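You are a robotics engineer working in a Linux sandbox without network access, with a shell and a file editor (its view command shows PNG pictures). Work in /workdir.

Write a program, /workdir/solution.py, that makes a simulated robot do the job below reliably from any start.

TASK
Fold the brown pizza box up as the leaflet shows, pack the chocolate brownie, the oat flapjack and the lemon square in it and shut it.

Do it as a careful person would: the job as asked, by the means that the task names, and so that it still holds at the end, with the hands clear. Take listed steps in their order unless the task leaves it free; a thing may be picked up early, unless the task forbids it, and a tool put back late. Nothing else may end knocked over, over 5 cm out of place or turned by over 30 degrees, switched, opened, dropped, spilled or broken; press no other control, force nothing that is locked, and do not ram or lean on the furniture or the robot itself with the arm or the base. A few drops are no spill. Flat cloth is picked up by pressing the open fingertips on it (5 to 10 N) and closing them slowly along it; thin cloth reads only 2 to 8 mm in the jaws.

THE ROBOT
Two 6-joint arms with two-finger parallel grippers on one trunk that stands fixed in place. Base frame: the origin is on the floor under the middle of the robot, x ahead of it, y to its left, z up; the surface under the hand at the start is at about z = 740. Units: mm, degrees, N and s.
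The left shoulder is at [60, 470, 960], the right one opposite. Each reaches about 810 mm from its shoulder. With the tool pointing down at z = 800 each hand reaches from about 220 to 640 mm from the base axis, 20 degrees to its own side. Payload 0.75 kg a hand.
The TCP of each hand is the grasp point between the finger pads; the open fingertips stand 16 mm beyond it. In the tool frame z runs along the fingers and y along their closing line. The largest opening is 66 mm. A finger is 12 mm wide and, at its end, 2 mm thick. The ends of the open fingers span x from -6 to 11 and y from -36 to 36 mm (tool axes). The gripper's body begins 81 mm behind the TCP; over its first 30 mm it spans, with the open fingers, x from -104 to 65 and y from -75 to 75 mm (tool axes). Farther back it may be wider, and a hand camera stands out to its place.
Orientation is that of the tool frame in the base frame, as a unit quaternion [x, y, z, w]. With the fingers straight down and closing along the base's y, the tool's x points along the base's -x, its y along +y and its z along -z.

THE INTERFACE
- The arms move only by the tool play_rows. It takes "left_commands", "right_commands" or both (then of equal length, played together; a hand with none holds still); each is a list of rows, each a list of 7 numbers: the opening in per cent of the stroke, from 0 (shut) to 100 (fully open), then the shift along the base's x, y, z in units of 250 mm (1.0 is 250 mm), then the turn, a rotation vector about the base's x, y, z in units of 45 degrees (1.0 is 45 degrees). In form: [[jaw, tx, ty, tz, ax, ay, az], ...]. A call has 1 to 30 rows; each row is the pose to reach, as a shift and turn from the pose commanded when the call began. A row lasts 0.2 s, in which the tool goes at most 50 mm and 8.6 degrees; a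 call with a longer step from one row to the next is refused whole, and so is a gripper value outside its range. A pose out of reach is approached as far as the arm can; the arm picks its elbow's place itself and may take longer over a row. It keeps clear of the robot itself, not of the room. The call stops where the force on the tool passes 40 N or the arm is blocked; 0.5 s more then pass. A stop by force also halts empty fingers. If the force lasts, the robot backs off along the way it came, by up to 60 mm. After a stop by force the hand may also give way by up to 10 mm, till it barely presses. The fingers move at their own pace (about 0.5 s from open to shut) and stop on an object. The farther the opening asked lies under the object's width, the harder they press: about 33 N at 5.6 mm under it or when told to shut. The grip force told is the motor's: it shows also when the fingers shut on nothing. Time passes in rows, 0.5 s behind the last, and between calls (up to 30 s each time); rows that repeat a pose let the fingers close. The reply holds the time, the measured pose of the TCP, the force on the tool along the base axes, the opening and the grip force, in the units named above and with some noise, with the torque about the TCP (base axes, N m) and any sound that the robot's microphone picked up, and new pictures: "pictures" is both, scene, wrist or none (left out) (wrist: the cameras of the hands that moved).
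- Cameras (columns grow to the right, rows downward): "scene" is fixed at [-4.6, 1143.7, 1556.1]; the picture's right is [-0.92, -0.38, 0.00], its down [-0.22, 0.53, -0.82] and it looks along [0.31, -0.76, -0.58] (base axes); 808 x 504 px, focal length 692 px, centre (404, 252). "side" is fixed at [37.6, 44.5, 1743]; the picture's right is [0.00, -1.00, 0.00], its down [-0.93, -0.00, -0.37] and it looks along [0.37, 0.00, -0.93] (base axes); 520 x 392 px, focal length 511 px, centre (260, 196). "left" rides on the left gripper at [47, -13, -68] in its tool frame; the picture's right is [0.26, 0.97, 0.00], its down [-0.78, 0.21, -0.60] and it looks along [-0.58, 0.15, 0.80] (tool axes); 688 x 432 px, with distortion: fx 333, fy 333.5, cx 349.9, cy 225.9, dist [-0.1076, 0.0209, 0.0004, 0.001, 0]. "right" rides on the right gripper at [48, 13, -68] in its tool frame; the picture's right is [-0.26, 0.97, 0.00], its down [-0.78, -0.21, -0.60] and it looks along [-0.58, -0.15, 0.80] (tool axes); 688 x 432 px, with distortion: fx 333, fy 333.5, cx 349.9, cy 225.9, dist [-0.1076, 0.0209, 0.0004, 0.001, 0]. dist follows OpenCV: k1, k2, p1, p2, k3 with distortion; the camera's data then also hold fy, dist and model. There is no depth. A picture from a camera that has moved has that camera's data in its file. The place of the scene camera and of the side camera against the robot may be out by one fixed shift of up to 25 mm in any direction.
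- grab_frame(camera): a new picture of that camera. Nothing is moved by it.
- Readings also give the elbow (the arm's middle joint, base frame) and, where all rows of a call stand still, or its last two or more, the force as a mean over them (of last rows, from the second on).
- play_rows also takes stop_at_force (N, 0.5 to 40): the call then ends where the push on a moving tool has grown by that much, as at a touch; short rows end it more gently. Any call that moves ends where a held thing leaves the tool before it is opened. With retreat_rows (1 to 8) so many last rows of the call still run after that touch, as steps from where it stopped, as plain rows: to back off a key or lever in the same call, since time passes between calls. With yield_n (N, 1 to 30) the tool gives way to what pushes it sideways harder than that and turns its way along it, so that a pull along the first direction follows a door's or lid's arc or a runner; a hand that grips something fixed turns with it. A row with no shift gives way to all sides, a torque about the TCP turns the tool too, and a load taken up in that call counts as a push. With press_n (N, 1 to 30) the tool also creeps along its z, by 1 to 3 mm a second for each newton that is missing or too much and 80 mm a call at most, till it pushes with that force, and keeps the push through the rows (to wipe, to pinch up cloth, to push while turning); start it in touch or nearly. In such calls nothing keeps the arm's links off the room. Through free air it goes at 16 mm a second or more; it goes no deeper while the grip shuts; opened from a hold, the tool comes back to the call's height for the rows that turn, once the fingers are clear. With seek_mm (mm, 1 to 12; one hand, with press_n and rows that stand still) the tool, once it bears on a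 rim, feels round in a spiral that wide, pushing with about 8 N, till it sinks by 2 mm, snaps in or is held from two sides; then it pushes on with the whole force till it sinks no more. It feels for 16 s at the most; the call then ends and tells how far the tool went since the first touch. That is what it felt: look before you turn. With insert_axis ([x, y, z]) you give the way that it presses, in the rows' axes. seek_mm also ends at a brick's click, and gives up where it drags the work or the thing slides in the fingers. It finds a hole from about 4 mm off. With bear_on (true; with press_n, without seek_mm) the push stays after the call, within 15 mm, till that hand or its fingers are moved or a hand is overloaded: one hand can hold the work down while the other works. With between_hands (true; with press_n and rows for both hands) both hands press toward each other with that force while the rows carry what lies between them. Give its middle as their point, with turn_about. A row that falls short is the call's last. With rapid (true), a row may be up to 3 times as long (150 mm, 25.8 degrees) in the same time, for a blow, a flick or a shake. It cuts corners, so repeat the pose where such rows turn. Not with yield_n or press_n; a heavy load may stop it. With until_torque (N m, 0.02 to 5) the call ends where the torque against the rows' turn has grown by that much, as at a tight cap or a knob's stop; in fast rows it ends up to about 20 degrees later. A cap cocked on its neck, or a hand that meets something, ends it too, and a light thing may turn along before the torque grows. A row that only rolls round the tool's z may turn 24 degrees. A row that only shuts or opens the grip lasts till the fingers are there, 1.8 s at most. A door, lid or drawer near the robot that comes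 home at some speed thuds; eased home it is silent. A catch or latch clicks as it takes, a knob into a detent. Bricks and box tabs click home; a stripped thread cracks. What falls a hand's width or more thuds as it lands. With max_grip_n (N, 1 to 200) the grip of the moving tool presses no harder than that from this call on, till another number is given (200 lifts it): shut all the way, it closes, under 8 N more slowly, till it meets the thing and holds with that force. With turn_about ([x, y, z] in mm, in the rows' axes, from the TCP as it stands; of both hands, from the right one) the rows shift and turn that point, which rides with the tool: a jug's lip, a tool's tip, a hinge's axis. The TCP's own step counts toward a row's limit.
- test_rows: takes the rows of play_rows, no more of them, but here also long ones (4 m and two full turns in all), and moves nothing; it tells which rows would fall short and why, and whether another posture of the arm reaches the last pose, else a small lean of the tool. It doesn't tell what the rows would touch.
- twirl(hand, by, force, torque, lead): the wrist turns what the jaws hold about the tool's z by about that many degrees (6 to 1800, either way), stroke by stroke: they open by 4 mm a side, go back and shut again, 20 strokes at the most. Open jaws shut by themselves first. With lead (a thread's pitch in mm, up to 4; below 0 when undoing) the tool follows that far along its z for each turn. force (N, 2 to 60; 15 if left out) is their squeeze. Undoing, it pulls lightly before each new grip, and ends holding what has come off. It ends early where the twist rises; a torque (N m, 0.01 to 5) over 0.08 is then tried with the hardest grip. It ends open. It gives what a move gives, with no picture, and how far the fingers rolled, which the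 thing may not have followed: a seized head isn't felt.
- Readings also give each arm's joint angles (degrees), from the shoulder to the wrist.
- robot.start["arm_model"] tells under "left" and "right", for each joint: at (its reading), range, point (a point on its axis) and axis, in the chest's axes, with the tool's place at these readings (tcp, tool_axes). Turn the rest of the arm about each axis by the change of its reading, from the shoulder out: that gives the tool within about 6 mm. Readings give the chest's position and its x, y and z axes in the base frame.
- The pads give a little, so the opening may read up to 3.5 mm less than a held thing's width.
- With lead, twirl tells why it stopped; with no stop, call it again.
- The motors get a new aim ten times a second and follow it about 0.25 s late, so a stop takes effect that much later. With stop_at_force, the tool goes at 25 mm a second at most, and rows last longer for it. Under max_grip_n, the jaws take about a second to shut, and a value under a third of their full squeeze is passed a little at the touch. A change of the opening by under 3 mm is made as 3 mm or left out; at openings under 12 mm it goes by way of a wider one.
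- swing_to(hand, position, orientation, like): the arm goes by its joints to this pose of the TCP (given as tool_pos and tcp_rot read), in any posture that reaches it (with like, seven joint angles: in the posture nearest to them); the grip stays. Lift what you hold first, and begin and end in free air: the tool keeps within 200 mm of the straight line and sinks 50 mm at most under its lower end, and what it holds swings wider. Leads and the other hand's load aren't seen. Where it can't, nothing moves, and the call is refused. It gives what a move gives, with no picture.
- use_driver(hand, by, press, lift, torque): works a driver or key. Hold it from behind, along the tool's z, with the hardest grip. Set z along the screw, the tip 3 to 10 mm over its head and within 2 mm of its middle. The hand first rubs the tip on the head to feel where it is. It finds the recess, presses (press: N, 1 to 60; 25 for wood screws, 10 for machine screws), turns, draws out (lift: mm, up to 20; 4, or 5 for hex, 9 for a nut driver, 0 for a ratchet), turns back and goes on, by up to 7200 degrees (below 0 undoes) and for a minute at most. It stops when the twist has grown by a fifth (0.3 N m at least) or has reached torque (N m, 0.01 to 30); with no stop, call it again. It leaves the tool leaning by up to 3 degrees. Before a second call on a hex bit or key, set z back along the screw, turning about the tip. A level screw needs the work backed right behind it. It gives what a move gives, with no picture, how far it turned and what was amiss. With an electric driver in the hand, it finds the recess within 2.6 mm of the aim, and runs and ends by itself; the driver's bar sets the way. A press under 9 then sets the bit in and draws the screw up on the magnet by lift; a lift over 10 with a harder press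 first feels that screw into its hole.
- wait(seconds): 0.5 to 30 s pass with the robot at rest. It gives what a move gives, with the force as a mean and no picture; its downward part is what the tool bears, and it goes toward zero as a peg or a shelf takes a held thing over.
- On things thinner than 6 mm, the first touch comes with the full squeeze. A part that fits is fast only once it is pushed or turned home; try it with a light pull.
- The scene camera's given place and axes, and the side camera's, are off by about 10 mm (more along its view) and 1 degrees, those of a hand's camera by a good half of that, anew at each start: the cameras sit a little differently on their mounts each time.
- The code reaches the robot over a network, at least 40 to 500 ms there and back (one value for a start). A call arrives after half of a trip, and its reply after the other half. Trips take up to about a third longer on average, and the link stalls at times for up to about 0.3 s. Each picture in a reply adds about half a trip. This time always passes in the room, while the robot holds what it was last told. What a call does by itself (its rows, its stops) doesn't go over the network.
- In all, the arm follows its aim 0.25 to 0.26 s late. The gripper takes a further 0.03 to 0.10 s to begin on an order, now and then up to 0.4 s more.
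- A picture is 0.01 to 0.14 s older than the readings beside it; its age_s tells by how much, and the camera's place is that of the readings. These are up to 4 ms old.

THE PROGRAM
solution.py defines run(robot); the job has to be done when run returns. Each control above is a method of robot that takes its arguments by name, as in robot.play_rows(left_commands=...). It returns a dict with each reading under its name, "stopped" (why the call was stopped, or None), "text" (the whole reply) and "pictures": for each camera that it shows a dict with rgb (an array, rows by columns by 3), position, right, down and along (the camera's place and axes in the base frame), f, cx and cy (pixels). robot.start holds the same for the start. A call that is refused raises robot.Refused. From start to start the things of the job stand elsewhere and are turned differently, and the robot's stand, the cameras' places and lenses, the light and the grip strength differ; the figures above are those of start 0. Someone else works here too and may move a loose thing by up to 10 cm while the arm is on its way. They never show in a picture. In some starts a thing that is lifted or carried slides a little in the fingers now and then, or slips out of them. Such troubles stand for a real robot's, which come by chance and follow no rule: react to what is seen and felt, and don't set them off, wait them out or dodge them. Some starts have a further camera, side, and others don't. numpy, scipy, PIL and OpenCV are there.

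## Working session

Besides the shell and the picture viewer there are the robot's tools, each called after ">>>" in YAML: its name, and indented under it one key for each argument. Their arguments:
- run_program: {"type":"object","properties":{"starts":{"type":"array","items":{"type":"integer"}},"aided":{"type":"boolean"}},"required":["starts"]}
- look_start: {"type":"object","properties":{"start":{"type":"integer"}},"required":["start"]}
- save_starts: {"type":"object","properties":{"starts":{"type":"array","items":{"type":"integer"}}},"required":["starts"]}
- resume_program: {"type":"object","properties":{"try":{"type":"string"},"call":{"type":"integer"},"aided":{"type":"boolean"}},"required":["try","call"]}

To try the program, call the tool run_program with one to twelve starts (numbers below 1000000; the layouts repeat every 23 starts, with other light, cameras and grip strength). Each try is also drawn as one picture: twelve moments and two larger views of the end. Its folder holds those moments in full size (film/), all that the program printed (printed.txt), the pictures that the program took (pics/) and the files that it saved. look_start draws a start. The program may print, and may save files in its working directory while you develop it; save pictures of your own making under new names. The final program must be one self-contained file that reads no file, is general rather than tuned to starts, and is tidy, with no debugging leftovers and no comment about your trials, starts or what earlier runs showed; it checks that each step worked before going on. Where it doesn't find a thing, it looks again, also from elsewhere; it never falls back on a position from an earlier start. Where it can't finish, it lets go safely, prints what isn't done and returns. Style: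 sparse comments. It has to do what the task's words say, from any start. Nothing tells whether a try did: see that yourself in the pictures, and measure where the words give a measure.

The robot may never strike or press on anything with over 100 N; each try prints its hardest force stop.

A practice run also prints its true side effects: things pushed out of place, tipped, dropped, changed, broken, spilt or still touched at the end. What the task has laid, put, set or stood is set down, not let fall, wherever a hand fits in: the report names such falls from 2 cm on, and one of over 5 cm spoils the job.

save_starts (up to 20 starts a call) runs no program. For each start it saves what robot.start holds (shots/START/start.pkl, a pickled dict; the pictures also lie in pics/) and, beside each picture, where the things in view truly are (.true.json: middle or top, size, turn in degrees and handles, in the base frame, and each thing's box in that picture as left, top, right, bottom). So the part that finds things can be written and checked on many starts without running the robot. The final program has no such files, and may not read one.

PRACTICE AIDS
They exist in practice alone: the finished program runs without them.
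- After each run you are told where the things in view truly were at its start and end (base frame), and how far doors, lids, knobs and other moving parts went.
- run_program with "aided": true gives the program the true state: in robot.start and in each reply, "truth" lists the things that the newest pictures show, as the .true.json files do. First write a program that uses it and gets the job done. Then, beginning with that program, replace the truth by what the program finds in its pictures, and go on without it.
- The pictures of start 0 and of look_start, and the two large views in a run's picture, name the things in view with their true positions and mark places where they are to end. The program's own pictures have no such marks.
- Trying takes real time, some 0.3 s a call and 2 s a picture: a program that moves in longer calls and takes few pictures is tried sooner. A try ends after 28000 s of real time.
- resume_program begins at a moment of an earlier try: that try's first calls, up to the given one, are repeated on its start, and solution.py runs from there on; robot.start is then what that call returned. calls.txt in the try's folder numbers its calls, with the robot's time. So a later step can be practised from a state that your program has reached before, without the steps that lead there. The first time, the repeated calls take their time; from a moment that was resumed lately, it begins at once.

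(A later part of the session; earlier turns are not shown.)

```bash
cd /workdir; cat src/box.py src/see.py
```

```text
CARD = 3.0


def blank():
    """Each panel's parent, a point of its crease, its outward direction and its outline, all as the blank lies flat."""
    def both(half):
        return half + [(-x, y) for x, y in half[::-1]]

    parts = {
        'base': (None, (0, 0), (0, 0), both([(84, -89), (84, 89)])),
        'front': ('base', (0, -89), (0, -1), both([(84.3, -137), (84.3, -89)])),
        'top': ('front', (0, -137), (0, -1), both([(81, -144), (81, -137)])),
        'inner': ('top', (0, -144), (0, -1), both([(78, -190.8), (81, -144)])),
        'back': ('base', (0, 89), (0, 1), both([(84, 89), (84, 137)])),
        'lid': ('back', (0, 137), (0, 1), both([(80, 137), (80, 305)])),
        'flap': ('lid', (0, 305), (0, 1), both([(74.3, 305), (63, 344)])),
    }
    for name, s in (('left', -1), ('right', 1)):
        for part, parent, hinge, out, line in (
                (' side', 'base', (84, 0), (1, 0), [(84, -85.7), (132, -85.7), (132, 85.7), (84, 85.7)]),
                (' tab', 'inner', (46, -190.8), (0, -1), [(30, -193.7), (62, -193.7), (62, -190.8), (30, -190.8)]),
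                (' front ear', name + ' side', (108, -85.7), (0, -1), [(87, -145.5), (120, -145.5), (130, -127.5), (130, -85.7), (87, -85.7)]),
                (' back ear', name + ' side', (108, 85.7), (0, 1), [(87, 85.7), (130, 85.7), (130, 119.5), (120.3, 140), (87, 140)]),
                (' wing', 'lid', (80, 221), (1, 0), [(80, 141), (93, 147.4), (106.2, 160.8), (114.2, 175), (119.2, 185.5), (119.2, 282), (80, 297)])):
            parts[name + part] = parent, (s * hinge[0], hinge[1]), (s * out[0], out[1]), [(s * x, y) for x, y in line[::s]]
    return {name: Panel(*part) for name, part in parts.items()}


class Panel:
    def __init__(self, parent, hinge, out, outline):
        self.parent, self.hinge, self.out = parent, vec(*hinge, CARD / 2), vec(*out, 0)
        a = np.array([(*p, 0) for p in outline], float)
        b = np.roll(a, -1, 0)
        sides = np.array([unit(n) for n in np.cross(b - a, Z)])
        self.corners = np.r_[a, a + CARD * Z]
        self.normals, self.levels = np.r_[sides, [Z, -Z]], np.r_[(sides * a).sum(1), CARD, 0]
        # Points along the edges, each with the normals of the cut side and of the face that meet there.
        rim = [(p + t * (q - p) + CARD * Z * (face > 0), n, face * Z) for p, q, n in zip(a, b, sides) for face in (1, -1)
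               for count in [int(np.linalg.norm(q - p) / 5)] for t in (np.arange(count) + 0.5) / max(count, 1)]
        self.rim, self.cut, self.face = np.transpose(rim, (1, 0, 2))


PANELS = blank()


class Box:
    def __init__(self, x, y, yaw, angle=None):
        self.x, self.y, self.yaw = x, y, yaw
        self.angle = dict(angle or dict.fromkeys(PANELS, 0.0))

    @property
    def R(self):
        return turn(Z, self.yaw)

    def __call__(self, *p):
        return vec(self.x, self.y, TABLE) + self.R @ vec(*p)

    def local(self, p):
        return (p - self(0, 0, 0)) @ self.R

    def bent(self, angles):
        return Box(self.x, self.y, self.yaw, {**self.angle, **angles})

    def moved(self, x, y, yaw):
        return Box(x, y, yaw, self.angle)

    def frames(self):
        out = {'base': (self.R, self(0, 0, 0))}
        for name, panel in PANELS.items():
            if panel.parent:
                R, t = out[panel.parent]
                Q = turn(np.cross(panel.out, Z), self.angle[name])
                out[name] = R @ Q, t + R @ (panel.hinge - Q @ panel.hinge)
        return out

    def on(self, name, p):
        """Where a point of a panel is, given as the blank lies flat."""
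        R, t = self.frames()[name]
        return R @ p + t

    def corners(self):
        return [PANELS[name].corners @ R.T + t for name, (R, t) in self.frames().items()]

    def footprint(self):
        """Points of the edges that are near the table, in the box's own axes."""
        points = np.concatenate([self.local(PANELS[name].rim[::3] @ R.T + t) for name, (R, t) in self.frames().items()])
        return points[points[:, 2] < 35]

    def cast(self, eye, points):
        """How far along the rays from the eye to the points each panel is met; 1 is at the point."""
        depths = []
        for name, (R, t) in self.frames().items():
            panel = PANELS[name]
            slope = (points - eye) @ R @ panel.normals.T
            reach = (panel.levels - panel.normals @ ((eye - t) @ R)) / np.where(abs(slope) < 1e-9, 1e-9, slope)
            enter, leave = np.where(slope <= -1e-9, reach, 0).max(1), np.where(slope > -1e-9, reach, 9).min(1)
            depths.append(np.where(enter < leave, enter, np.inf))
        return np.array(depths)

    def contour(self, eye):
        """The edges that show from the eye: points, outward normals, panels, widths of the cut side, and whether no card is behind."""
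        found = []
        for i, (name, (R, t)) in enumerate(self.frames().items()):
            panel = PANELS[name]
            ray = panel.rim - (eye - t) @ R
            a, b = (ray * panel.cut).sum(1)[:, None], (ray * panel.face).sum(1)[:, None]
            normal = (abs(b) * panel.cut + abs(a) * panel.face) / np.hypot(a, b)
            cut = CARD * (a < 0) * abs(a) / np.hypot(a, b)
            found.append(np.c_[panel.rim @ R.T + t, normal @ R.T, np.full(len(ray), i), cut][a[:, 0] * b[:, 0] < 0])
        found = np.concatenate(found)
        P, N, which, cut = found[:, :3], found[:, 3:6], found[:, 6].astype(int), found[:, 7]
        far = np.linalg.norm(P - eye, axis=1)
        own, near, wide = (self.cast(eye, P + d * N) for d in (-0.3, 1.0, 4.0))
        behind = (np.minimum(near, wide).min(0) - 1) * far
        keep = (own.argmin(0) == which) & (behind > 7)
        return (P - 0.3 * cut[:, None] * N)[keep], N[keep], which[keep], cut[keep], np.isinf(behind[keep])


def carried(name):
    """The numbers of the panels that turn with this one."""
    names = [name]
    for other, panel in PANELS.items():
        if panel.parent in names:
            names.append(other)
    return [list(PANELS).index(n) for n in names]


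FINGERS = [[(0, 120), (232, 102), (235, 165), (112, 432), (0, 432)], [(455, 160), (688, 242), (688, 432), (462, 432), (430, 205)]]
BROWN = 0.17


def camera_pose(picture):
    return np.array(picture['position'], float), Rot.from_matrix(np.c_[picture['right'], picture['down'], picture['along']]).as_matrix()


class View:
    """A picture, and where its camera stood; hand names the gripper whose open fingers are in it."""

    def __init__(self, picture, p, R, hand=None):
        self.p, self.R = p, R
        self.focal, self.centre = vec(picture['f'], picture.get('fy', picture['f'])), vec(picture['cx'], picture['cy'])
        self.dist = picture.get('dist', (0,) * 5)
        self.rgb = cv2.GaussianBlur(picture['rgb'].astype(np.float32), (0, 0), 0.8)
        red, green, blue = cv2.split(self.rgb + 10)
        self.tint, self.warmth, self.light = np.log(red / blue), red - blue, np.log(green)
        self.open = np.ones(red.shape, np.float32)
        for finger in FINGERS if hand else ():
            cv2.fillPoly(self.open, [np.int32([(u if hand == 'left' else 695 - u, v) for u, v in finger])], 0)
        dark = cv2.morphologyEx(np.uint8(self.rgb.max(2) < 0.36 * np.percentile(self.rgb.max(2), 95)), cv2.MORPH_OPEN, np.ones((5, 5)))
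        self.clear = self.open * (1 - cv2.dilate(dark, np.ones((7, 7))))

    def project(self, P):
        Q = (P - self.p) @ self.R
        x, y = (Q[..., i] / np.maximum(Q[..., 2], 1) for i in (0, 1))
        k1, k2, p1, p2, k3 = self.dist
        r = x * x + y * y
        g = 1 + r * (k1 + r * (k2 + r * k3))
        uv = np.stack([x * g + 2 * p1 * x * y + p2 * (r + 2 * x * x), y * g + p1 * (r + 2 * y * y) + 2 * p2 * x * y], -1)
        return np.where((r > 3)[..., None], -9, uv * self.focal + self.centre - 0.5).astype(np.float32)

    def sample(self, P, *layers):
        """The layers' values at a two-dimensional array of points; 0 outside the picture."""
        uv = self.project(P)
        return [cv2.remap(layer, uv, None, cv2.INTER_LINEAR) for layer in layers]

    def edges(self, box, reach):
        """Looks across the box's expected edges for the real ones, up to reach mm away."""
        P, N, which, cut, free = box.contour(self.p)
        uv = self.project(np.array([P, P + N]))
        pixel = 1 / np.clip(np.linalg.norm(uv[1] - uv[0], axis=1), 0.05, 20)
        step = np.maximum(0.7 * pixel, reach / 15)
        offset = step[:, None] * np.arange(-19, 20)
        warmth, tint, light, clear, opened = self.sample(
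            P[:, None] + offset[..., None] * N[:, None], self.warmth, self.tint, self.light, self.clear, self.open)

        def drop(a):
            return a[:, 1:-5] + a[:, 2:-4] - a[:, 4:-2] - a[:, 5:-1]

        outline = drop(warmth) / 60 * (tint[:, :-6] > BROWN) * (tint[:, :-6] - tint[:, 6:] > 0.12) * (np.minimum(clear[:, :-6], clear[:, 6:]) > 0.99)
        inner = abs(drop(light)) / 0.25 * (np.minimum(tint[:, :-6], tint[:, 6:]) > BROWN) * (np.minimum(opened[:, :-6], opened[:, 6:]) > 0.99)
        strength = np.where(free[:, None], outline, inner)
        best = (strength * (abs(offset[:, 3:-3]) < (reach + 0.7 * pixel)[:, None]))[:, 1:-1].argmax(1) + 1
        rows = np.arange(len(P))
        a, b, c = (strength[rows, best + i] for i in (-1, 0, 1))
        miss = offset[rows, best + 3] + step * np.clip(0.5 * (a - c) / np.minimum(a - 2 * b + c, -1e-6), -0.5, 0.5)
        shown = np.where(free, clear[:, 15:24].min(1), opened[:, 15:24].min(1)) > 0.99
        found = (b > 0.5) & (b >= np.maximum(a, c)) & (abs(miss) < reach + pixel)
        return Edges(P, N, which, free, miss, np.hypot(0.6 * pixel, 0.3 + 0.2 * cut), shown, found)


Edges = namedtuple('Edges', 'points normals which free miss noise shown found')


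def fit(box, views, creases=(), reaches=(16, 10, 6, 4, 2.5, 2), firm=(0.6, 0.12), slack=(20, 10)):
    """Moves the box, the named creases and, as far as firm lets them, the cameras onto the edges in the views.

    Each crease comes with the doubt about its angle. Returns the box, the share of its outline that was met,
    and the information matrix of the unknowns.
    """
    box, count = box.bent({}), 3 + len(creases)
    spread = np.r_[slack[0], slack[0], slack[1], [creases[name] for name in creases], np.tile(np.repeat(firm, 3), len(views))]
    total = np.zeros(len(spread))
    for reach in reaches:
        frames, rows, misses, noises, shown = box.frames(), [], [], [], 0
        for i, view in enumerate(views):
            e = view.edges(box, reach)
            use = e.found & (e.free | (reach < 3))
            P, N = e.points[use], e.normals[use]
            J = np.zeros((len(P), len(spread)))
            J[:, :2], J[:, 2] = N[:, :2], np.radians(np.cross(P - box(0, 0, 0), N)[:, 2])
            for k, name in enumerate(creases):
                (R, t), panel = frames[name], PANELS[name]
                J[:, 3 + k] = np.radians(np.cross(P - R @ panel.hinge - t, N) @ R @ np.cross(panel.out, Z)) * np.isin(e.which[use], carried(name))
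            J[:, count + 6 * i:count + 6 * i + 6] = -np.c_[N, np.radians(np.cross(P - view.p, N))]
            rows.append(J)
            misses.append(e.miss[use])
            noises.append(e.noise[use] * np.where(e.free[use], 1, 3))
            shown += (e.shown & e.free).sum()
        J, miss, noise = np.concatenate(rows), np.concatenate(misses), np.concatenate(noises)
        x = np.zeros(len(spread))
        for scale in reach / np.arange(1.5, 7):
            width = np.hypot(noise, scale)
            weight = 0.2 / width ** 2 / (1 + ((miss - J @ x) / width) ** 2) ** 2
            H = J.T @ (J * weight[:, None]) + np.diag(spread ** -2.0)
            x = np.linalg.solve(H, J.T @ (weight * miss) - total / spread ** 2)
        total += x
        box.x, box.y, box.yaw = vec(box.x, box.y, box.yaw) + x[:3]
        for name, change in zip(creases, x[3:]):
            box.angle[name] += change
        for view, change in zip(views, x[count:].reshape(-1, 6)):
            view.p, view.R = view.p + change[:3], spin(change[3:]) @ view.R
    met = sum((e.found & e.free & (abs(e.miss) < 3 * e.noise)).sum() for e in (view.edges(box, 3) for view in views))
    return box, met / max(shown, 30), H


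def scan(box, views, name, low, high):
    """The box with this crease at the angle that brings out the most edges."""
    def score(box):
        return sum(np.sum(e.shown * np.where(e.free, 1, 0.6) * (1.5 * e.found - 0.5)) for e in (view.edges(box, 1.5) for view in views))

    return max((box.bent({name: angle}) for angle in np.arange(low, high + 1, 3.0)), key=score)


class Grid:
    """Square cells on a level plane."""

    def __init__(self, centre, half, cell, z=TABLE):
        self.cell, self.low = cell, np.array(centre[:2]) - half
        x, y = (self.low[i] + cell * np.arange(int(2 * np.broadcast_to(half, 2)[i] / cell) + 1) for i in (0, 1))
        self.points = np.dstack([*np.meshgrid(x, y), np.full((len(y), len(x)), z)])

    def cover(self, shapes, eye=None):
        """The cells that convex bodies hide from the eye, or from straight above."""
        mask = np.zeros(self.points.shape[:2], np.uint8)
        for P in shapes:
            if eye is not None:
                P = eye + (P - eye) * ((eye[2] - self.points[0, 0, 2]) / np.maximum(eye[2] - P[:, 2:], 20))
            cv2.fillConvexPoly(mask, cv2.convexHull(np.int32(8 * (P[:, :2] - self.low) / self.cell)), 1, shift=3)
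        return mask


def search(box, views, span, turns):
    """The place, within span mm and so many degrees, at which the box's outline covers the most card."""
    grid, inner = Grid(box(0, 70, 0), 400 + span, 4), Grid(box(0, 70, 0), 400, 4)
    cards = []
    for view in views:
        tint, clear = view.sample(grid.points, view.tint, view.clear)
        cards.append(np.clip((tint - BROWN) * 10, -1, 1) * clear)
    ranked = []
    for yaw in box.yaw + np.arange(-turns, turns + 1, 3):
        shapes = box.moved(box.x, box.y, yaw).corners()
        score = sum(cv2.matchTemplate(card, np.float32(inner.cover(shapes, view.p)), cv2.TM_CCORR) for card, view in zip(cards, views))
        _, most, _, (i, j) = cv2.minMaxLoc(score)
        ranked.append((most, box.x + 4 * i - span, box.y + 4 * j - span, yaw))
    return box.moved(*max(ranked)[1:])


class Table:
    """Where the table's near edge runs, and how far each place on it is from the other things."""

    def __init__(self, box, views):
        self.grid = grid = Grid((450, 200), (400, 650), 4)
        card, around = (cv2.dilate(grid.cover(box.corners()), np.ones((n, n))) > 0 for n in (5, 25))
        bare, seen = np.zeros((2, *card.shape))
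        for view in views:
            tint, clear = view.sample(grid.points, view.tint, view.clear)
            ring = around & ~card & (clear > 0.99)
            if ring.sum() > 300:
                bare += (clear > 0.99) & (abs(tint - np.median(tint[ring])) < 0.08)
                seen += clear > 0.99
        first = cv2.morphologyEx(np.uint8((bare > 0.5 * seen) | card), cv2.MORPH_OPEN, np.ones((9, 9))).argmax(1)
        near = (abs(grid.points[:, 0, 1] - 300) < 350) & ~card[np.arange(len(first)), first]
        self.edge = np.median(grid.points[0, first[near], 0])
        free = (bare > 0.25 * seen) | card | (grid.points[..., 0] < self.edge + 16)
        free = cv2.morphologyEx(np.uint8(free), cv2.MORPH_CLOSE, np.ones((5, 5)))
        self.gap = grid.cell * (cv2.distanceTransform(free, cv2.DIST_L2, 5) - cv2.distanceTransform(1 - free, cv2.DIST_L2, 5))

    def room(self, box, points):
        """The least gap between points of the box and other things."""
        cells = np.int32(((points @ box.R.T + box(0, 0, 0))[:, :2] - self.grid.low) / self.grid.cell + 0.5)
        i, j = np.clip(cells, 0, np.array(self.gap.shape[::-1]) - 1).T
        return self.gap[j, i].min()


ERRORS = vec(1, 1, 1, 3, 3, 3, 6, 4, 1.5, 4, 4, 4, 0.6, 0.6, 0.6)


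def sight(box, view, rough):
    """Where a camera of unknown error stood against the flat blank, and how well that is known; None if it can't tell."""
    seen = search(box, [view], 120, 12) if rough else box
    for first in ((25,), (50, 50, 40, 30, 25), (60, 60, 40, 40, 25))[:3 if rough else 1]:
        seen, met, H = fit(seen, [view], reaches=(*first, 16, 10, 6, 4, 2.5, 2), firm=(20, 8), slack=(1e-3, 1e-3))
        if met > 0.9:
            spread = np.linalg.inv(H[3:, 3:]) + np.diag([0.4] * 3 + [0.07] * 3) ** 2
            return seen.local(view.p), seen.R.T @ view.R, np.linalg.cholesky(np.linalg.inv(spread)).T


def calibrate(box, sights):
    """Finds the blank's place and the arms' errors that explain the sights; tells which share of them agrees."""
    arms = list(sights)

    def misses(x):
        placed, out = box.moved(*x[:3]), []
        for arm, error in zip(arms, x[3:].reshape(-1, 15)):
            for q, p, R, weight in sights[arm]:
                eye, axes = arm.camera(q, error)
                out.append(weight @ np.r_[placed(*p) - eye, rotvec(placed.R @ R @ axes.T)])
        return np.array(out)

    x = np.r_[box.x, box.y, box.yaw, np.concatenate([arm.error for arm in arms])]
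    trust = np.ones((sum(map(len, sights.values())), 1))
    for _ in range(4):
        x = least_squares(lambda x: np.r_[(misses(x) * trust).ravel(), x[3:] / np.tile(ERRORS, len(arms))], x, max_nfev=4).x
        size = np.linalg.norm(misses(x), axis=1, keepdims=True)
        trust = 1 / np.sqrt(1 + (size / max(4, np.median(size))) ** 4)
    for arm, error in zip(arms, x[3:].reshape(-1, 15)):
        arm.error = error
    return box.moved(*x[:3]), np.mean(size < 7)
```

```bash
cd /workdir; cat src/act.py
```

```text
TIP = vec(3.5, 0, 16)


def tip(jaw, side, back=0.0):
    return vec(3.5, side * (jaw / 2 + back), 16)


def cos(a):
    return np.cos(np.radians(a))


def sin(a):
    return np.sin(np.radians(a))


def either(arm, Q, *points):
    """Of the two ways round, the one that leaves the joints more room with the fingertips at these points."""
    return max((Q, Q @ turn(Z, 180)), key=lambda R: arm.ease([(p - R @ TIP, R) for p in points]))


def hold(arm, p, R, press=18, jaw=0):
    arm.go(p + 70 * Z - 20 * R[:, 2], R, point=TIP, jaw=jaw)
    arm.move((p + 10 * Z, None), point=TIP, speed=20)
    arm.move((p, None), (p, None, -press * Z), point=TIP, speed=5)


def unhold(arm, height=110):
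    p = arm.at(TIP)
    arm.move((p, None), (p + 15 * Z, None), point=TIP, speed=5)
    arm.move((p + height * Z, None), point=TIP)


class Crease:
    """A hand at work on a panel whose parent lies flat: the inner fingertip stands on the parent, the outer one moves the panel."""

    def __init__(self, arm, box, name):
        self.arm, self.box, self.name, self.panel = arm, box, name, PANELS[name]
        self.length = max((PANELS[list(PANELS)[i]].corners - self.panel.hinge).dot(self.panel.out).max() for i in carried(name)[:2])
        ranked = []
        for self.along in (10, 30, -10) if 'wing' in name else (0, 20, -20):
            for self.lean in (0, -8, 8, -15, 15):
                for self.side in (1, -1):
                    room = self.ease()
                    ranked.append((min(room, 20) - abs(self.lean) / 2 - 50 * (room < 0), room, self.along, self.lean, self.side))
        _, self.room, self.along, self.lean, self.side = max(ranked)

    def ease(self):
        poses = [(self.spot(d) - self.tilt(a) @ self.heel(w), self.tilt(a)) for d, a, w in ((12, -3, 66), (12, 20, 60), (0, 44, 3), (42, 38, 22))]
        return self.arm.ease(poses)

    def suits(self, box):
        self.box = box
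        return self.ease() > 0

    @property
    def inward(self):
        return -self.box.R @ self.panel.out

    def spot(self, d):
        out = self.panel.out
        return self.box(*(self.panel.hinge + self.along * abs(np.cross(out, Z)) - out * (d + 2) + CARD / 2 * Z))

    def tilt(self, a):
        return turn(np.cross(Z, self.inward), a) @ turn(self.inward, self.lean) @ frame(-Z, self.side * self.inward)

    def heel(self, jaw):
        """The inner fingertip's lowest corner."""
        return tip(jaw, self.side, 2) - 5.6 * np.sign(round(self.tilt(0)[2, 0], 2)) * X

    def foot(self):
        return vec(*self.arm.at(self.heel(self.arm.width()))[:2], TABLE + CARD)

    def hover(self):
        self.arm.go(self.spot(12) + 115 * Z, self.tilt(0), point=self.heel(66), jaw=66)

    def touch(self, p):
        """Presses the inner fingertip down on p; returns the press to ask for from there on."""
        self.arm.move((p, None), (p, None, -19 * Z), point=self.heel(66), speed=5)
        return 19 + np.clip(24 - self.arm.force()[2], -8, 4)

    def land(self, d):
        """Sets the inner fingertip on the card, d from the crease, and the outer one on the table; returns tilt and press."""
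        arm, heel, p, a = self.arm, self.heel(66), self.spot(d), -CARD / 1.15
        arm.move((p + 10 * Z, self.tilt(a)), point=heel, speed=18, jaw=66)
        press = self.touch(p)
        for _ in range(2):
            gap = arm.at(heel)[2] - arm.at(heel * (1, -1, 1))[2] - CARD
            if abs(gap) < 0.25:
                break
            a += np.clip(gap, -3, 3) / 1.2
            arm.move((p, self.tilt(a)), point=heel, push=-press * Z)
        return a, press

    def rock(self, p, path, **options):
        """With the inner fingertip staying on p, goes through (tilt, jaw, press)."""
        return self.arm.move(*[(p - self.tilt(a) @ self.heel(w), self.tilt(a), -f * Z, w) for a, w, f in path], **options)

    def roll(self, tilts, press, creep=0):
        """Rocks over the inner fingertip while the jaws keep their grip; creep is how far that fingertip slides meanwhile."""
        p, w = self.foot(), self.arm.width()
        self.arm.move(*[(p - creep * a / 40 * self.inward - self.tilt(a) @ self.heel(w - 5 * (a / 40) ** 2), self.tilt(a)) for a in tilts], push=-press * Z)

    def stroke(self, grip, rate):
        """Pinches the panel's edge and takes it up some way; True once the jaws have shut it upright."""
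        arm, angle = self.arm, self.box.angle[self.name]
        a, press = self.land(min(18, 60.5 - self.length * cos(angle)))
        arm.move((arm.aim()[0] + 4 * self.inward, None), push=-press * Z, jaw=0, max_grip_n=8 if angle < 4 else 10.5, rest=2)
        if angle < 4:
            a += 1.2
            self.roll([a], press)
        arm.grip(0, rows=4 if angle > 26 else 1, max_grip_n=grip)
        if arm.width() < 30 and angle > 10:
            return True
        if arm.width() > 30:
            self.roll(np.arange(a + rate, 40, rate), press, 5 * (angle > 16))
            a = 38
        w, p = arm.width(), self.foot()
        self.rock(p, [(a * (1 - t), w + (66 - w) * t, press * min(0.5, 1 - t)) for t in (0.2, 0.4, 0.6, 0.8, 1)], jaw=w)
        arm.move((p + 10 * Z, None), (p + 115 * Z, None), point=self.heel(66), speed=20)
        return False

    def bend(self, tilt):
        """Clamps the upright panel and lays it over."""
        arm, p = self.arm, self.foot()
        arm.move((p, self.tilt(0)), point=self.heel(3), push=-7 * Z, max_grip_n=200, rest=1)
        arm.move((p, self.tilt(tilt)), point=self.heel(3), rate=4, push=-7 * Z)
        arm.move((p, self.tilt(0)), point=self.heel(3), rate=5, push=-4 * Z)
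        arm.move((p - 12 * self.inward + 6 * Z, None, ORIGIN, 50), point=TIP, speed=12)
        self.leave()

    def sweep(self, jaw, dwell, d=42):
        """With the inner fingertip standing d from the crease, the outer one takes the raised panel over toward it."""
        arm, p = self.arm, self.spot(d)
        arm.move((self.spot(12) + 45 * Z, self.tilt(4)), (self.spot(12) + 10 * Z, None), point=self.heel(66), speed=18, jaw=66, max_grip_n=200)
        arm.move((p + 10 * Z, None), point=self.heel(66), speed=15)
        press = self.touch(p) - 1
        path = [(t, min(66, d * cos(t) + self.length * cos(a - t) + 2), press) for a in (68, 76, 84, 92) for t in [a - 55]]
        path += [(38, w, press) for w in np.linspace(path[-1][1], 22, 12)]
        path += [(38 - 10 * t, 22 + (jaw - 22) * t, press) for t in (0.25, 0.5, 0.75, 1) if jaw < 22]
        self.rock(p, path, rest=1)
        arm.rig.wait(dwell)
        self.rock(p, [(38, w, f) for w, f in zip(np.linspace(22, 66, 8), np.linspace(press, 4, 8))] + [(10, 66, 0)])
        self.leave()

    def leave(self):
        self.arm.move((self.arm.aim()[0] + 108 * Z, self.tilt(0)), speed=20)


def withdraw(arm):
    """Takes the hand up out of whatever it was at."""
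    p, R = arm.pose()
    if p[2] < TABLE + 200:
        jaw = max(arm.jaw, arm.width() + 12) if arm.width() > 1.5 else arm.jaw
        for lift in (ORIGIN, 20 * (Z - R[:, 2]), 20 * (Z - R[:, 2]) + max(0, TABLE + 160 - p[2]) * Z):
            try:
                arm.move((p + lift, R), speed=12, jaw=min(jaw, 66), rest=1)
            except Trouble:
                pass
    arm.park()


def ear_pose(box, name, angle, side, wall=92):
    sx, sy = np.sign(PANELS[name].hinge[:2])
    R = frame(-Z, box.bent({PANELS[name].parent: 90, name: angle}).frames()[name][0] @ Z * side)
    p = box.bent({PANELS[name].parent: wall, name: angle}).on(name, vec(sx * 119, sy * 124, CARD / 2))
    return vec(*p[:2], TABLE + 30) - R @ TIP, R


def ear_way(arm, box, name):
    """The room that the joints have in folding an ear, and the way round that gives it."""
    return max((arm.ease([ear_pose(box, name, angle, side) for angle in (0, 50, 100, 156)]), side) for side in (1, -1))


def fold_ear(arm, box, name, dwell):
    """Twists an ear in with the jaws; a push would bend the side wall instead."""
    start, side = box.angle[name], ear_way(arm, box, name)[1]
    p, R = ear_pose(box, name, start, side, box.angle[PANELS[name].parent])
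    arm.go(p + 60 * Z, R, jaw=36)
    arm.move((p, R), speed=15)
    arm.move((*ear_pose(box, name, start, side), ORIGIN, 0), speed=4, max_grip_n=200, rest=2)
    arm.move(*[ear_pose(box, name, angle, side) for angle in np.linspace(start, 156, 24)[1:]], rest=1)
    arm.rig.wait(dwell)
    p, R = ear_pose(box, name, 90, side, 86)
    arm.move(*[ear_pose(box, name, angle, side) for angle in np.linspace(150, 96, 9)], (p, R), (p, R, ORIGIN, 26), (p, R), (p + 60 * Z, R), speed=15)


def front_pose(box, u, z, lean, jaw=0, push=0, press=0, side=0):
    """The hand at the front wall, with its leading fingertip u inside the wall's crease."""
    R = box.R @ turn(X, lean) @ turn(Y, -side) @ frame(-Z, Y)
    return box(0, u - 89, z) - R @ tip(jaw, 1), R, box.R @ vec(0, push, -press), jaw


def under_front(box, angle, lean, push=3):
    return front_pose(box, -3 - 40 * cos(angle), 40 * sin(angle), lean, 0, push * sin(angle))


def raising(box):
    """Poses that wedge the fingertips under the front wall and push it upright."""
    return ([front_pose(box, u, z, 40, 0, push) for u, z, push in ((-105, 60, 0), (-75, 4, 0), (-58, 3, 0), (-50, 3, 3))]
            + [under_front(box, angle, 40) for angle in range(10, 95, 12)])


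# The leading fingertip's way over the wall top and down inside: share of the sideways lean, u, z, lean, jaw, push, press.
ROLL = [(0, -16, 50, 45, 8, 3, 0), (0, 0, 62, 42, 25, 3, 0), (0, 18, 66, 38, 42, 2, 0), (0, 24.5, 60, 33, 44, 0, 4), (0.3, 28, 50, 22, 41, 0, 7),
        (0.7, 29.5, 39, 10, 38, -2, 8), (1, 25.5, 28.5, 2, 31, -2, 6), (1, 16.5, 21, -1, 20, 0, 4), (1, 12, 19, -1, 13, 0, 3),
        (1, 9, 18, -1, 8, 0, 3), (1, 8, 18, -1, 0, 0, 3), (1, 24, 19, -1, 40, 0, 0)]


def rolling(box, side):
    return [front_pose(box, *row, side=side * share) for share, *row in ROLL]
```

```bash
cd /workdir; cat src/job.py src/dbg.py exp/b.py tmp/lib.py
```

```text
class Job(Rig):
    def __init__(self, robot):
        super().__init__(robot)
        self.box = self.table = None
        self.unsure = {}

    def fixed_views(self):
        pictures = [self.robot.grab_frame(camera=name)['pictures'][name] for name in self.robot.start['pictures'] if name not in ('left', 'right')]
        return [View(picture, *camera_pose(picture)) for picture in pictures]

    def survey(self):
        """Finds the blank, and learns from its outline where the arms truly are."""
        for arm in self.arms:
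            arm.sync()
        for arm in self.arms:
            arm.park()
        for _ in range(3):
            fixed = self.fixed_views()
            box, shots = search(Box(430, 190, 0), fixed, 260, 90), {}
            for arm in self.arms:
                shots[arm] = []
                for i, (toward, aside, roll) in enumerate(GLANCES):
                    target = box(0, (-110, 40, 230)[i % 3] if arm is self.left else -90, 0)
                    if arm is self.right:
                        toward, roll = toward + 10, 0.6 * roll
                    if arm.gaze(target, arm.facing(target, toward, aside, roll), (250, 300)[i % 2]):
                        shots[arm].append(arm.snap())
                arm.park()
            if self.settle(box, shots):
                self.table = Table(self.box, [arm.view(shot) for arm in shots for shot in shots[arm]])
                return
        raise Trouble('the blank is not seen well enough')

    def settle(self, box, shots):
        for arm in shots:
            arm.error = np.zeros(15)
        for rough in (True, False, True, False):
            sights = {arm: [(shot[0], *seen) for shot in shots[arm] for seen in [sight(box, arm.view(shot), rough)] if seen] for arm in shots}
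            if not any(sights.values()):
                break
            box, agreed = calibrate(box, sights)
            if not rough and agreed > 0.8 and all(len(sights[arm]) >= max(6, 0.7 * len(shots[arm])) for arm in shots):
                self.box = box
                return True
        return False

    def update(self, views, guess=None):
        """Brings the box up to date from these views, if they show it; unsure holds ranges for the creases just worked on."""
        guess = guess or self.box
        bent = [name for name, angle in guess.angle.items() if angle or name in self.unsure]
        for wide in (False, True):
            spans = {**{name: (guess.angle[name] - 24, guess.angle[name] + 24) for name in bent if wide}, **self.unsure}
            box, met, _ = fit(guess, views, {name: 30 if name in spans else 4 for name in bent}, reaches=(25, 16, 10, 6, 4, 2.5, 2))
            if spans:
                box = box.bent({name: guess.angle[name] for name in spans})
                for name in bent * (1 + wide):
                    box = scan(box, views, name, *spans[name]) if name in spans else box
                box, met, _ = fit(box, views, dict.fromkeys(bent, 4), reaches=(4, 2.5, 2))
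            if met > (0.8 if wide else 0.9):
                self.box, self.unsure = box, {}
                return True
        return False

    def peek(self, arm):
        """Looks at the box from where the hand is, and from farther off if that doesn't do."""
        if not self.update([arm.view()]):
            p, R = arm.aim()
            self.look(arm)
            arm.go(p, R)

    def look(self, arm):
        for attempt in range(4):
            views = []
            for toward, roll in ((5, 20 - 30 * attempt), (15, 70 - 50 * attempt)):
                target = self.box(0, 30, 0)
                if arm.gaze(target, arm.facing(target, toward, 0, roll), 290):
                    views.append(arm.view())
            if views and (self.update(views) or self.update(views, search(self.box, views, 120, 30))):
                return
            if attempt:
                self.box = search(self.box, self.fixed_views(), 160, 45)
        raise Trouble('the box is not found')

    def persist(self, step, *args):
        """Does a step; after a mishap the hands draw back, look again and take it up from what is then seen."""
        for remaining in (2, 1, 0):
            try:
                return step(*args)
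            except Trouble as trouble:
                if not remaining:
                    raise
                print(f'{trouble}; trying again')
                for arm in self.arms:
                    withdraw(arm)
                self.look(self.left)

    def station(self, wish, suits, yaws):
        """The place nearest to the wish that is clear of other things and suits the next step with some room to spare."""
        points, wish = self.box.footprint(), vec(*wish)
        places = [vec(x, y, yaw) for x in range(350, 560, 10) for y in range(60, 400, 10) for yaw in yaws]
        for place in sorted(places, key=lambda place: np.linalg.norm((place - wish) * (1, 1, 4))):
            box = self.box.moved(*place)
            if self.table.room(box, points) > 15 and suits(box, 6):
                return box
        raise Trouble('there is no room for the box')

    def route(self, goal):
        """Places through which the box gets to the goal clear of other things."""
        points = self.box.footprint()
        a, b = (vec(box.x, box.y, box.yaw) for box in (self.box, goal))

        def cost(via):
            way = np.r_[np.linspace(a, via, 9)[1:], np.linspace(via, b, 9)[1:]]
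            return sum(max(0, 8 - self.table.room(goal.moved(*p), points)) for p in way) + 0.02 * np.abs(via - (a + b) / 2).sum()

        via = min((a + (b - a) * (0.5, 0.5, t) + (x, y, 0) for t in (0.5, 0, 1) for x in range(-60, 61, 20) for y in range(-60, 61, 20)), key=cost)
        return [goal.moved(*via), goal]

    def drag(self, goal):
        """Draws the flat blank along with the fingertips; it can't be turned that way."""
        arm, box = self.left, self.box
        spot = max((vec(x, y, CARD) for y in (60, 140) for x in (0, 45)), key=lambda p: min(box(*p)[0] - self.table.edge, 70) - 0.1 * p[0] - 0.01 * p[1])
        hold(arm, box(*spot), either(arm, box.R @ frame(-Z, Y), box(*spot), goal(*spot)), 12, jaw=66)
        for place in self.route(goal):
            arm.move((place(*spot), None), point=TIP, speed=8, push=4.5 * unit(place(*spot) - arm.aim(TIP)[0]) - 12 * Z)
        unhold(arm)
        self.box = goal
        self.look(arm)

    def slide(self, goal):
        """Moves the box by one of its side walls."""
        arm, box = self.left, self.box
        side = -1 if box.angle['left side'] > 45 else 1
        way = [box] + self.route(goal)
        spot, outside = vec(84 * side, 0, 14), vec(93 * side, 0, 14)
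        Q = max((turn(axis, lean) @ frame(-Z, s * X) for axis, lean in ((X, 0), (X, -10), (X, -20)) for s in (1, -1)),
                key=lambda Q: min(8, arm.ease([(b(*spot) - b.R @ Q @ TIP, b.R @ Q) for b in way])) - Q[2, 2])
        arm.go(box(*outside) + 76 * Z, box.R @ Q, point=TIP, jaw=44)
        arm.move((box(*outside), None), point=TIP, speed=15)
        arm.move((box(*spot), None, ORIGIN, 0), point=TIP, speed=3, max_grip_n=20, rest=2)
        arm.move(*[(b(*spot), b.R @ Q) for b in way[1:]], point=TIP, speed=15, rate=3, rest=1)
        arm.move((goal(*outside), None, ORIGIN, 40), point=TIP, speed=3)
        arm.move((goal(*outside) + 100 * Z, None), point=TIP, speed=20)
        self.box = goal
        self.look(arm)

    def place(self, wish, suits, near=30):
        """Has the box stand where the next step can be done."""
        goal = self.station(wish, suits, (0, -10, 10, -20))
        for _ in range(4):
            box = self.box
            if np.hypot(box.x - goal.x, box.y - goal.y) < near and abs(box.yaw - goal.yaw) < near / 4 and suits(box, 0):
                return
            self.slide(box.moved(goal.x, goal.y, goal.yaw))
        raise Trouble('the box cannot be moved')

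    def foldable(self, box, name, spare, drift=0):
        """Whether the left hand can work on this panel, also after its strokes have shifted the box by drift."""
        shifted = box.moved(*box(*(-drift * PANELS[name].out))[:2], box.yaw)
        for box in (box, shifted)[:2 if drift else 1]:
            if box.x < max(self.table.edge + 70, 372) + spare:
                return False
            crease = Crease(self.left, box, name)
            outer = crease.spot(-crease.length - 12)
            if (crease.room < 3 + spare / 2 or abs(crease.lean) > 10 or outer[0] < self.table.edge + 8 + spare
                    or crease.spot(-20)[0] < 278 + spare or self.table.room(box, box.local(outer)[None]) < 12 + spare):
                return False
        return True

    def fold(self, name, enough, tilt, jaw=None, wish=None):
        """Raises a panel and creases it till it stays at enough degrees."""
        crease, tries = None, 0
        for _ in range(18):
            angle = self.box.angle[name]
            if angle >= enough:
                return
            movable = max(self.box.angle['left side'], self.box.angle['right side']) > 45
            if movable and not self.foldable(self.box, name, -3):
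                self.place(wish, lambda box, spare: self.foldable(box, name, spare, 25))
                crease = None
            if not crease or not crease.suits(self.box):
                crease = Crease(self.left, self.box, name)
                crease.hover()
                self.peek(self.left)
            crease.box = self.box
            if angle > 50 and jaw:
                self.unsure = {name: (50, 110)}
                crease.sweep(jaw, 30)
            else:
                grip, rate = CATCHES[tries % len(CATCHES)] if angle < 4 else (10.5 if angle < 16 else 18, 3.5)
                tries += angle < 4
                self.unsure = {name: (0, 84)}
                if crease.stroke(grip, rate):
                    crease.bend(tilt)
            self.peek(self.left)
        raise Trouble(f'the {name} does not come up')

    def first_side(self):
        """The side wall to begin with; the flat blank is dragged till there is one within reach."""
        for _ in range(4):
            for name in SIDES:
                if self.foldable(self.box, name, 0, 20):
                    return name
            wish = self.box.x - 40, self.box.y + 70, 0
            self.drag(self.station(wish, lambda box, spare: self.foldable(box, SIDES[0], 2 * spare, 20), [self.box.yaw]))
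        raise Trouble('the blank cannot be moved')

    def sides(self):
        first = max(SIDES, key=self.box.angle.get)
        if self.box.angle[first] < 15:
            first = self.first_side()
        for name in sorted(SIDES, key=lambda name: name != first):
            wish = 400 if name == SIDES[0] else 430, 235, 0
            if name != first:
                self.place(wish, lambda box, spare: self.foldable(box, name, spare, 25), near=60)
            self.fold(name, 76, 44, 22, wish)
            self.box = self.box.bent({name.replace('side', end + ' ear'): -4 for end in ('front', 'back')})

    def front_anchor(self, box, x):
        return box(x, -165, CARD), box.R @ turn(X, 35) @ frame(-Z, Y)

    def ears(self):
        def suits(box, spare):
            anchors = [(p - R @ TIP + h * Z, R) for x in (-50, 50) for p, R in [self.front_anchor(box, x)] for h in (0, 70)]
            return (self.at_front(box, spare) and self.right.ease(anchors) > 0
                    and all(ear_way(self.left, box, name)[0] > spare / 2 for name in EARS))

        for attempt in range(4):
            todo = [name for name in EARS if self.box.angle[name] < (78 if 'front' in name else 84)]
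            if not todo:
                return
            self.place((400, 225, -5), suits, near=40)
            for x in (50, -50):
                names = [name for name in todo if (name == 'right front ear') == (x < 0)]
                if names:
                    hold(self.right, *self.front_anchor(self.box, x))
                    for name in names:
                        self.unsure[name] = -6, 111
                        fold_ear(self.left, self.box, name, 5 + 8 * attempt)
                        self.box = self.box.bent({name: 88})
                    unhold(self.right, 60)
            withdraw(self.right)
            self.look(self.left)
        raise Trouble('the ears do not stay in')

    def base_anchor(self, box):
        return box(0, 25, CARD), box.R @ turn(X, -27) @ frame(-Z, Y)

    def at_front(self, box, spare):
        """Whether the hands can raise the front wall here."""
        p, R = self.base_anchor(box)
        return (box.x > max(self.table.edge + 85, 372) + spare and self.table.room(box, np.array([(0, -205, 0)])) > spare
                and self.right.ease([pose[:2] for pose in raising(box)[::2]]) > spare / 2 and self.left.ease([(p - R @ TIP, R)]) > 0)

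    def front_wall(self):
        if self.box.angle['front'] < 10:
            self.fold('top', 40, 10, wish=(400, 225, 0))
        for _ in range(4):
            if self.box.angle['front'] > 35:
                return
            self.place((400, 215, -5), self.at_front, near=60)
            hold(self.left, *self.base_anchor(self.box), 20)
            way = raising(self.box)
            self.unsure = {'front': (0, 90), 'top': (30, 90)}
            self.right.go(*way[0][:2], jaw=0)
            self.right.move(way[1], speed=12, max_grip_n=200)
            self.right.move(*way[2:], speed=4, rate=3, rest=1)
            self.wait(20)
            self.right.move(*[under_front(self.box, angle, 40, 0) for angle in (80, 65, 50, 40)], front_pose(self.box, -80, 40, 40), speed=8)
            self.right.move(front_pose(self.box, -110, 130, 40))
            self.right.park()
            unhold(self.left)
            self.box = self.box.bent({'front': 50})
            self.look(self.left)
        raise Trouble('the front wall does not come up')


SIDES = 'left side', 'right side'
EARS = 'left front ear', 'left back ear', 'right back ear', 'right front ear'
CATCHES = [(10.5, 2), (17, 4), (14, 6), (20, 6)]
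GLANCES = [(0, 0, 0), (25, 0, 0), (-15, 0, 20), (0, 30, 10), (25, 25, 60), (0, 0, 85), (-15, 20, 80), (25, -10, 85),
           (0, -30, 50), (0, -30, -10), (25, -25, -60), (0, 0, -85), (-15, -20, -80), (25, 10, -85), (0, 30, -50)]


import pickle, time, traceback, sys
np.set_printoptions(suppress=True, precision=1, linewidth=200)
LOG = []; TRUTH = {}; PREV = {}; STATE = {}
NAMES = {'left side': 'left side', 'right side': 'right side', 'front wall': 'front', 'wall top': 'top', 'inner wall': 'inner', 'back wall': 'back', 'lid': 'lid', 'lid flap': 'flap', 'left lid wing': 'left wing', 'right lid wing': 'right wing', 'left front ear': 'left front ear', 'right front ear': 'right front ear', 'left back ear': 'left back ear', 'right back ear': 'right back ear'}
SH = {'left side': 'LS', 'right side': 'RS', 'front': 'FW', 'top': 'WT', 'inner': 'IW', 'back': 'BW', 'lid': 'LID', 'flap': 'FL', 'left wing': 'LW', 'right wing': 'RW', 'left front ear': 'LFE', 'right front ear': 'RFE', 'left back ear': 'LBE', 'right back ear': 'RBE'}
TB = Box(0, 0, 0); CALLS = [0]; VERBOSE = [1]
DETAIL = open('detail.txt', 'w')
def say(*a):
    print(CALLS[0], *a); print(CALLS[0], *a, file=DETAIL)
def detail(*a):
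    print(CALLS[0], *a, file=DETAIL)
    if VERBOSE[0] > 1: print(CALLS[0], *a)
def absorb(r):
    for x in r.get('truth') or []:
        n = x['name'].replace('brown pizza ', '').replace('box ', ''); TRUTH[n] = x
        if n in NAMES: TB.angle[NAMES[n]] = x['now']
        if n == 'box': TB.x, TB.y, TB.yaw = *x['centre'][:2], x['yaw']
def changes():
    if 'box' not in TRUTH: return ''
    s = ''; t = TRUTH['box']
    b = f" T {TB.x:.0f},{TB.y:.0f},{TB.yaw:.0f}" + (f" z{t['centre'][2]-741.5:.0f} t{t['tilt']}" if t['tilt'] or t['centre'][2] > 743 else '')
    if b != PREV.get('b'): s += b
    PREV['b'] = b
    for n in SH:
        if abs(TB.angle[n] - PREV.get(n, 0)) > .9: s += f" {SH[n]}={TB.angle[n]:.0f}"; PREV[n] = TB.angle[n]
    return s
class Spy:
    def __init__(s, robot): s.r = robot; s.start = robot.start; s.Refused = robot.Refused; absorb(robot.start); LOG.append(dict(robot.start, n=CALLS[0]))
    def __getattr__(s, name):
        def call(**k):
            who = [f.name for f in traceback.extract_stack()[:-1] if f.name not in ('play', 'follow', 'wrapped', 'run', '<module>', 'call')][-3:]
            if SPY_PICS and name == 'play_rows' and k.get('pictures') == 'none' and set(who) & SPY_PICS: k['pictures'] = 'wrist'
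            r = getattr(s.r, name)(**k); CALLS[0] += 1; absorb(r)
            LOG.append(dict({a: b for a, b in r.items() if a != 'pictures' or KEEP_PICS}, n=CALLS[0], who=who))
            line = '.'.join(who)
            j = STATE.get('job')
            if name == 'play_rows' and j:
                a = j.left if 'left_commands' in k else j.right; j.last = r; b = getattr(j, 'box', TB)
                line += f" {a.name[0]}{b.local(a.at(vec(3.5,0,16))).round().astype(int)} F{(np.array(r[a.name+'_force'])@b.R).round().astype(int)} w{a.width():.0f}/{a.squeeze():.0f}"
            detail(line + changes())
            if r.get('stopped'): say('STOP', line, r['stopped'][:110])
            for l in r.get('text', '').split('\n'):
                if re.search('heard', l): say('!!', who[-2:], l[:100])
            return r
        return call
SPY_PICS = set(); KEEP_PICS = True
def mark(j, tag):
    b = j.box
    say('==', tag, f'box {b.x:.0f},{b.y:.0f},{b.yaw:.0f}', ' '.join(f'{SH[n]}={b.angle[n]:.0f}' + (f'({TB.angle[n]:.0f})' if TRUTH and abs(TB.angle[n] - b.angle[n]) > 2.5 else '') for n in SH if abs(b.angle[n]) > .5))
    st = {k: v for k, v in vars(j).items() if k not in ('robot', 'last', 'arms', 'left', 'right', 'box', 'table')}; st['table'] = (j.table.edge, np.int16(j.table.gap))
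    pickle.dump(dict(call=CALLS[0], box=(b.x, b.y, b.yaw, b.angle), st=st, tb=(TB.x, TB.y, TB.yaw, TB.angle), arms=[{k: v for k, v in vars(a).items() if k != 'rig'} for a in j.arms], cams=list(j.robot.start['pictures'])), open(f'state_{tag}.pkl', 'wb'))
def restore(robot, blob):
    s = pickle.loads(blob); CALLS[0] = s['call']; TB.x, TB.y, TB.yaw, TB.angle = s['tb']
    j = Job.__new__(Job); j.robot = Spy(robot); j.last = robot.start; vars(j).update(s['st']); j.box = Box(*s['box'])
    j.unsure = s['st'].get('unsure', {})
    j.table = Table.__new__(Table); j.table.grid = Grid((450, 200), (400, 650), 4); j.table.edge, j.table.gap = s['st']['table']
    j.robot.start = dict(robot.start, pictures=dict.fromkeys(s['cams']))
    j.arms = j.left, j.right = Arm.__new__(Arm), Arm.__new__(Arm)
    for a, d in zip(j.arms, s['arms']): a.adrift = False; vars(a).update(d); a.rig = j
    return j
BLOB = None
def guard(f):
    def run(robot):
        try:
            j = STATE['job'] = restore(robot, BLOB) if BLOB else Job(Spy(robot))
            f(j)
        except Trouble as e: say('TROUBLE', e, [f.name for f in traceback.extract_tb(e.__traceback__)][2:])
        finally: pickle.dump(LOG, open('log.pkl', 'wb')); DETAIL.close()
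    return run
_calibrate = calibrate
def calibrate(box, sights):
    b, a = _calibrate(box, sights); say('cal', [len(s) for s in sights.values()], round(a, 2), *[x.error[:9] for x in sights]); return b, a
_update = Job.update
def update(j, views, guess=None):
    before = j.box; scans = dict(j.unsure); ok = _update(j, views, guess); b = j.box
    met = fit(b, views, reaches=(2,))[1] if ok else 0
    LOG.append(dict(update=dict(before=(before.x, before.y, before.yaw, before.angle), scans=scans, n=CALLS[0], views=[(v.p, v.R) for v in views], truth=(TB.x, TB.y, TB.yaw, dict(TB.angle)))))
    (say if VERBOSE[0] else detail)(f'see {met:.2f} {b.x:.0f},{b.y:.0f},{b.yaw:.0f}', ' '.join(f'{SH[n]}={b.angle[n]:.0f}' + (f'({TB.angle[n]:.0f})' if TRUTH else '') for n in SH if n in scans or TRUTH and abs(TB.angle[n] - b.angle[n]) > 4))
    return ok
Job.update = update
_follow = Arm.follow
def follow(a, steps, **o):
    r = _follow(a, steps, **o)
    LOG.append(dict(follow=a.name, q=a.q.copy(), slip=a.slip.copy(), push=a.push.copy(), lead=a.lead(a.q, a.slip, a.push), read=a.read() + a.offset, force=r[a.name + '_force'], n=CALLS[0], who=LOG[-1].get('who')))
    return r
Arm.follow = follow
STEPS='sides ears front_wall'.split()
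@guard
def run(j):
    if not BLOB: j.survey(); mark(j,'survey')
    for s in STEPS[STEPS.index(STAGE)+1 if STAGE in STEPS else 0:]: j.persist(getattr(j,s)); mark(j,s)
import sys,pickle,time,glob,os; sys.path.insert(0,'/workdir/dev')
for f in('core','box','see','act','job'):
    if os.path.exists(f'/workdir/src/{f}.py'): exec(compile(open(f'/workdir/src/{f}.py').read(),f,'exec'))
import util
np.set_printoptions(suppress=True,precision=2,linewidth=200)
def draw(view,box,reach=3):
    im=np.ascontiguousarray(view.rgb[...,::-1].astype(np.uint8)); e=view.edges(box,reach)
    for (u,v),f,s,fr in zip(view.project(e.points),e.found,e.shown,e.free):
        cv2.circle(im,(int(u*8),int(v*8)),10,(0,255,0) if f and fr else (255,255,0) if f else (0,0,255) if s else (255,0,255),-1,cv2.LINE_AA,3)
    return im
def sheet(ims,cols=3,w=430,out='/workdir/tmp/m.png'):
    ims=[cv2.resize(i,(w,int(w*.63)),interpolation=cv2.INTER_AREA) for i in ims]; ims+=[ims[0]*0]*(-len(ims)%cols)
    cv2.imwrite(out,np.vstack([np.hstack(ims[i:i+cols]) for i in range(0,len(ims),cols)]))
class Fake: pass
def load(run,stage='survey'):
    d=([f'/workdir/runs/{run}'] if os.path.isdir(f'/workdir/runs/{run}') else glob.glob(f'/workdir/runs/{run}*'))[0]; L=pickle.load(open(d+'/log.pkl','rb')); s=pickle.load(open(d+f'/state_{stage}.pkl','rb'))
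    j=Job.__new__(Job); j.last=L[0]; vars(j).update(s['st']); j.table=Table.__new__(Table); j.table.grid=Grid((450,200),(400,650),4); j.table.edge,j.table.gap=s['st'].get('table',(0,0)); j.box=Box(*s['box']); j.arms=j.left,j.right=Arm.__new__(Arm),Arm.__new__(Arm)
    for a,x in zip(j.arms,s['arms']): vars(a).update(x); a.rig=j
    return j,L
LAY=[(359,222,-12),(517,308,-8),(450,213,-1),(434,145,12),(476,266,30),(446,151,-17),(495,248,20),(518,336,-17),(377,170,-36),(468,246,-13),(382,184,-19),(459,170,35),(505,173,-2),(450,52,17),(393,93,12),(392,124,0),(361,100,-25),(465,60,-6),(453,99,31),(477,100,9),(355,76,-19),(489,234,-3),(308,284,18)]
EDGE=[206,318,270,273,314,308,298,218,209,279,193,266,209,310,257,254,234,266,321,308,199,260,154]
def fake(s):
    r=Fake(); r.start=pickle.load(open(f'/workdir/shots/{s}/start.pkl','rb')); return Job(r)
```

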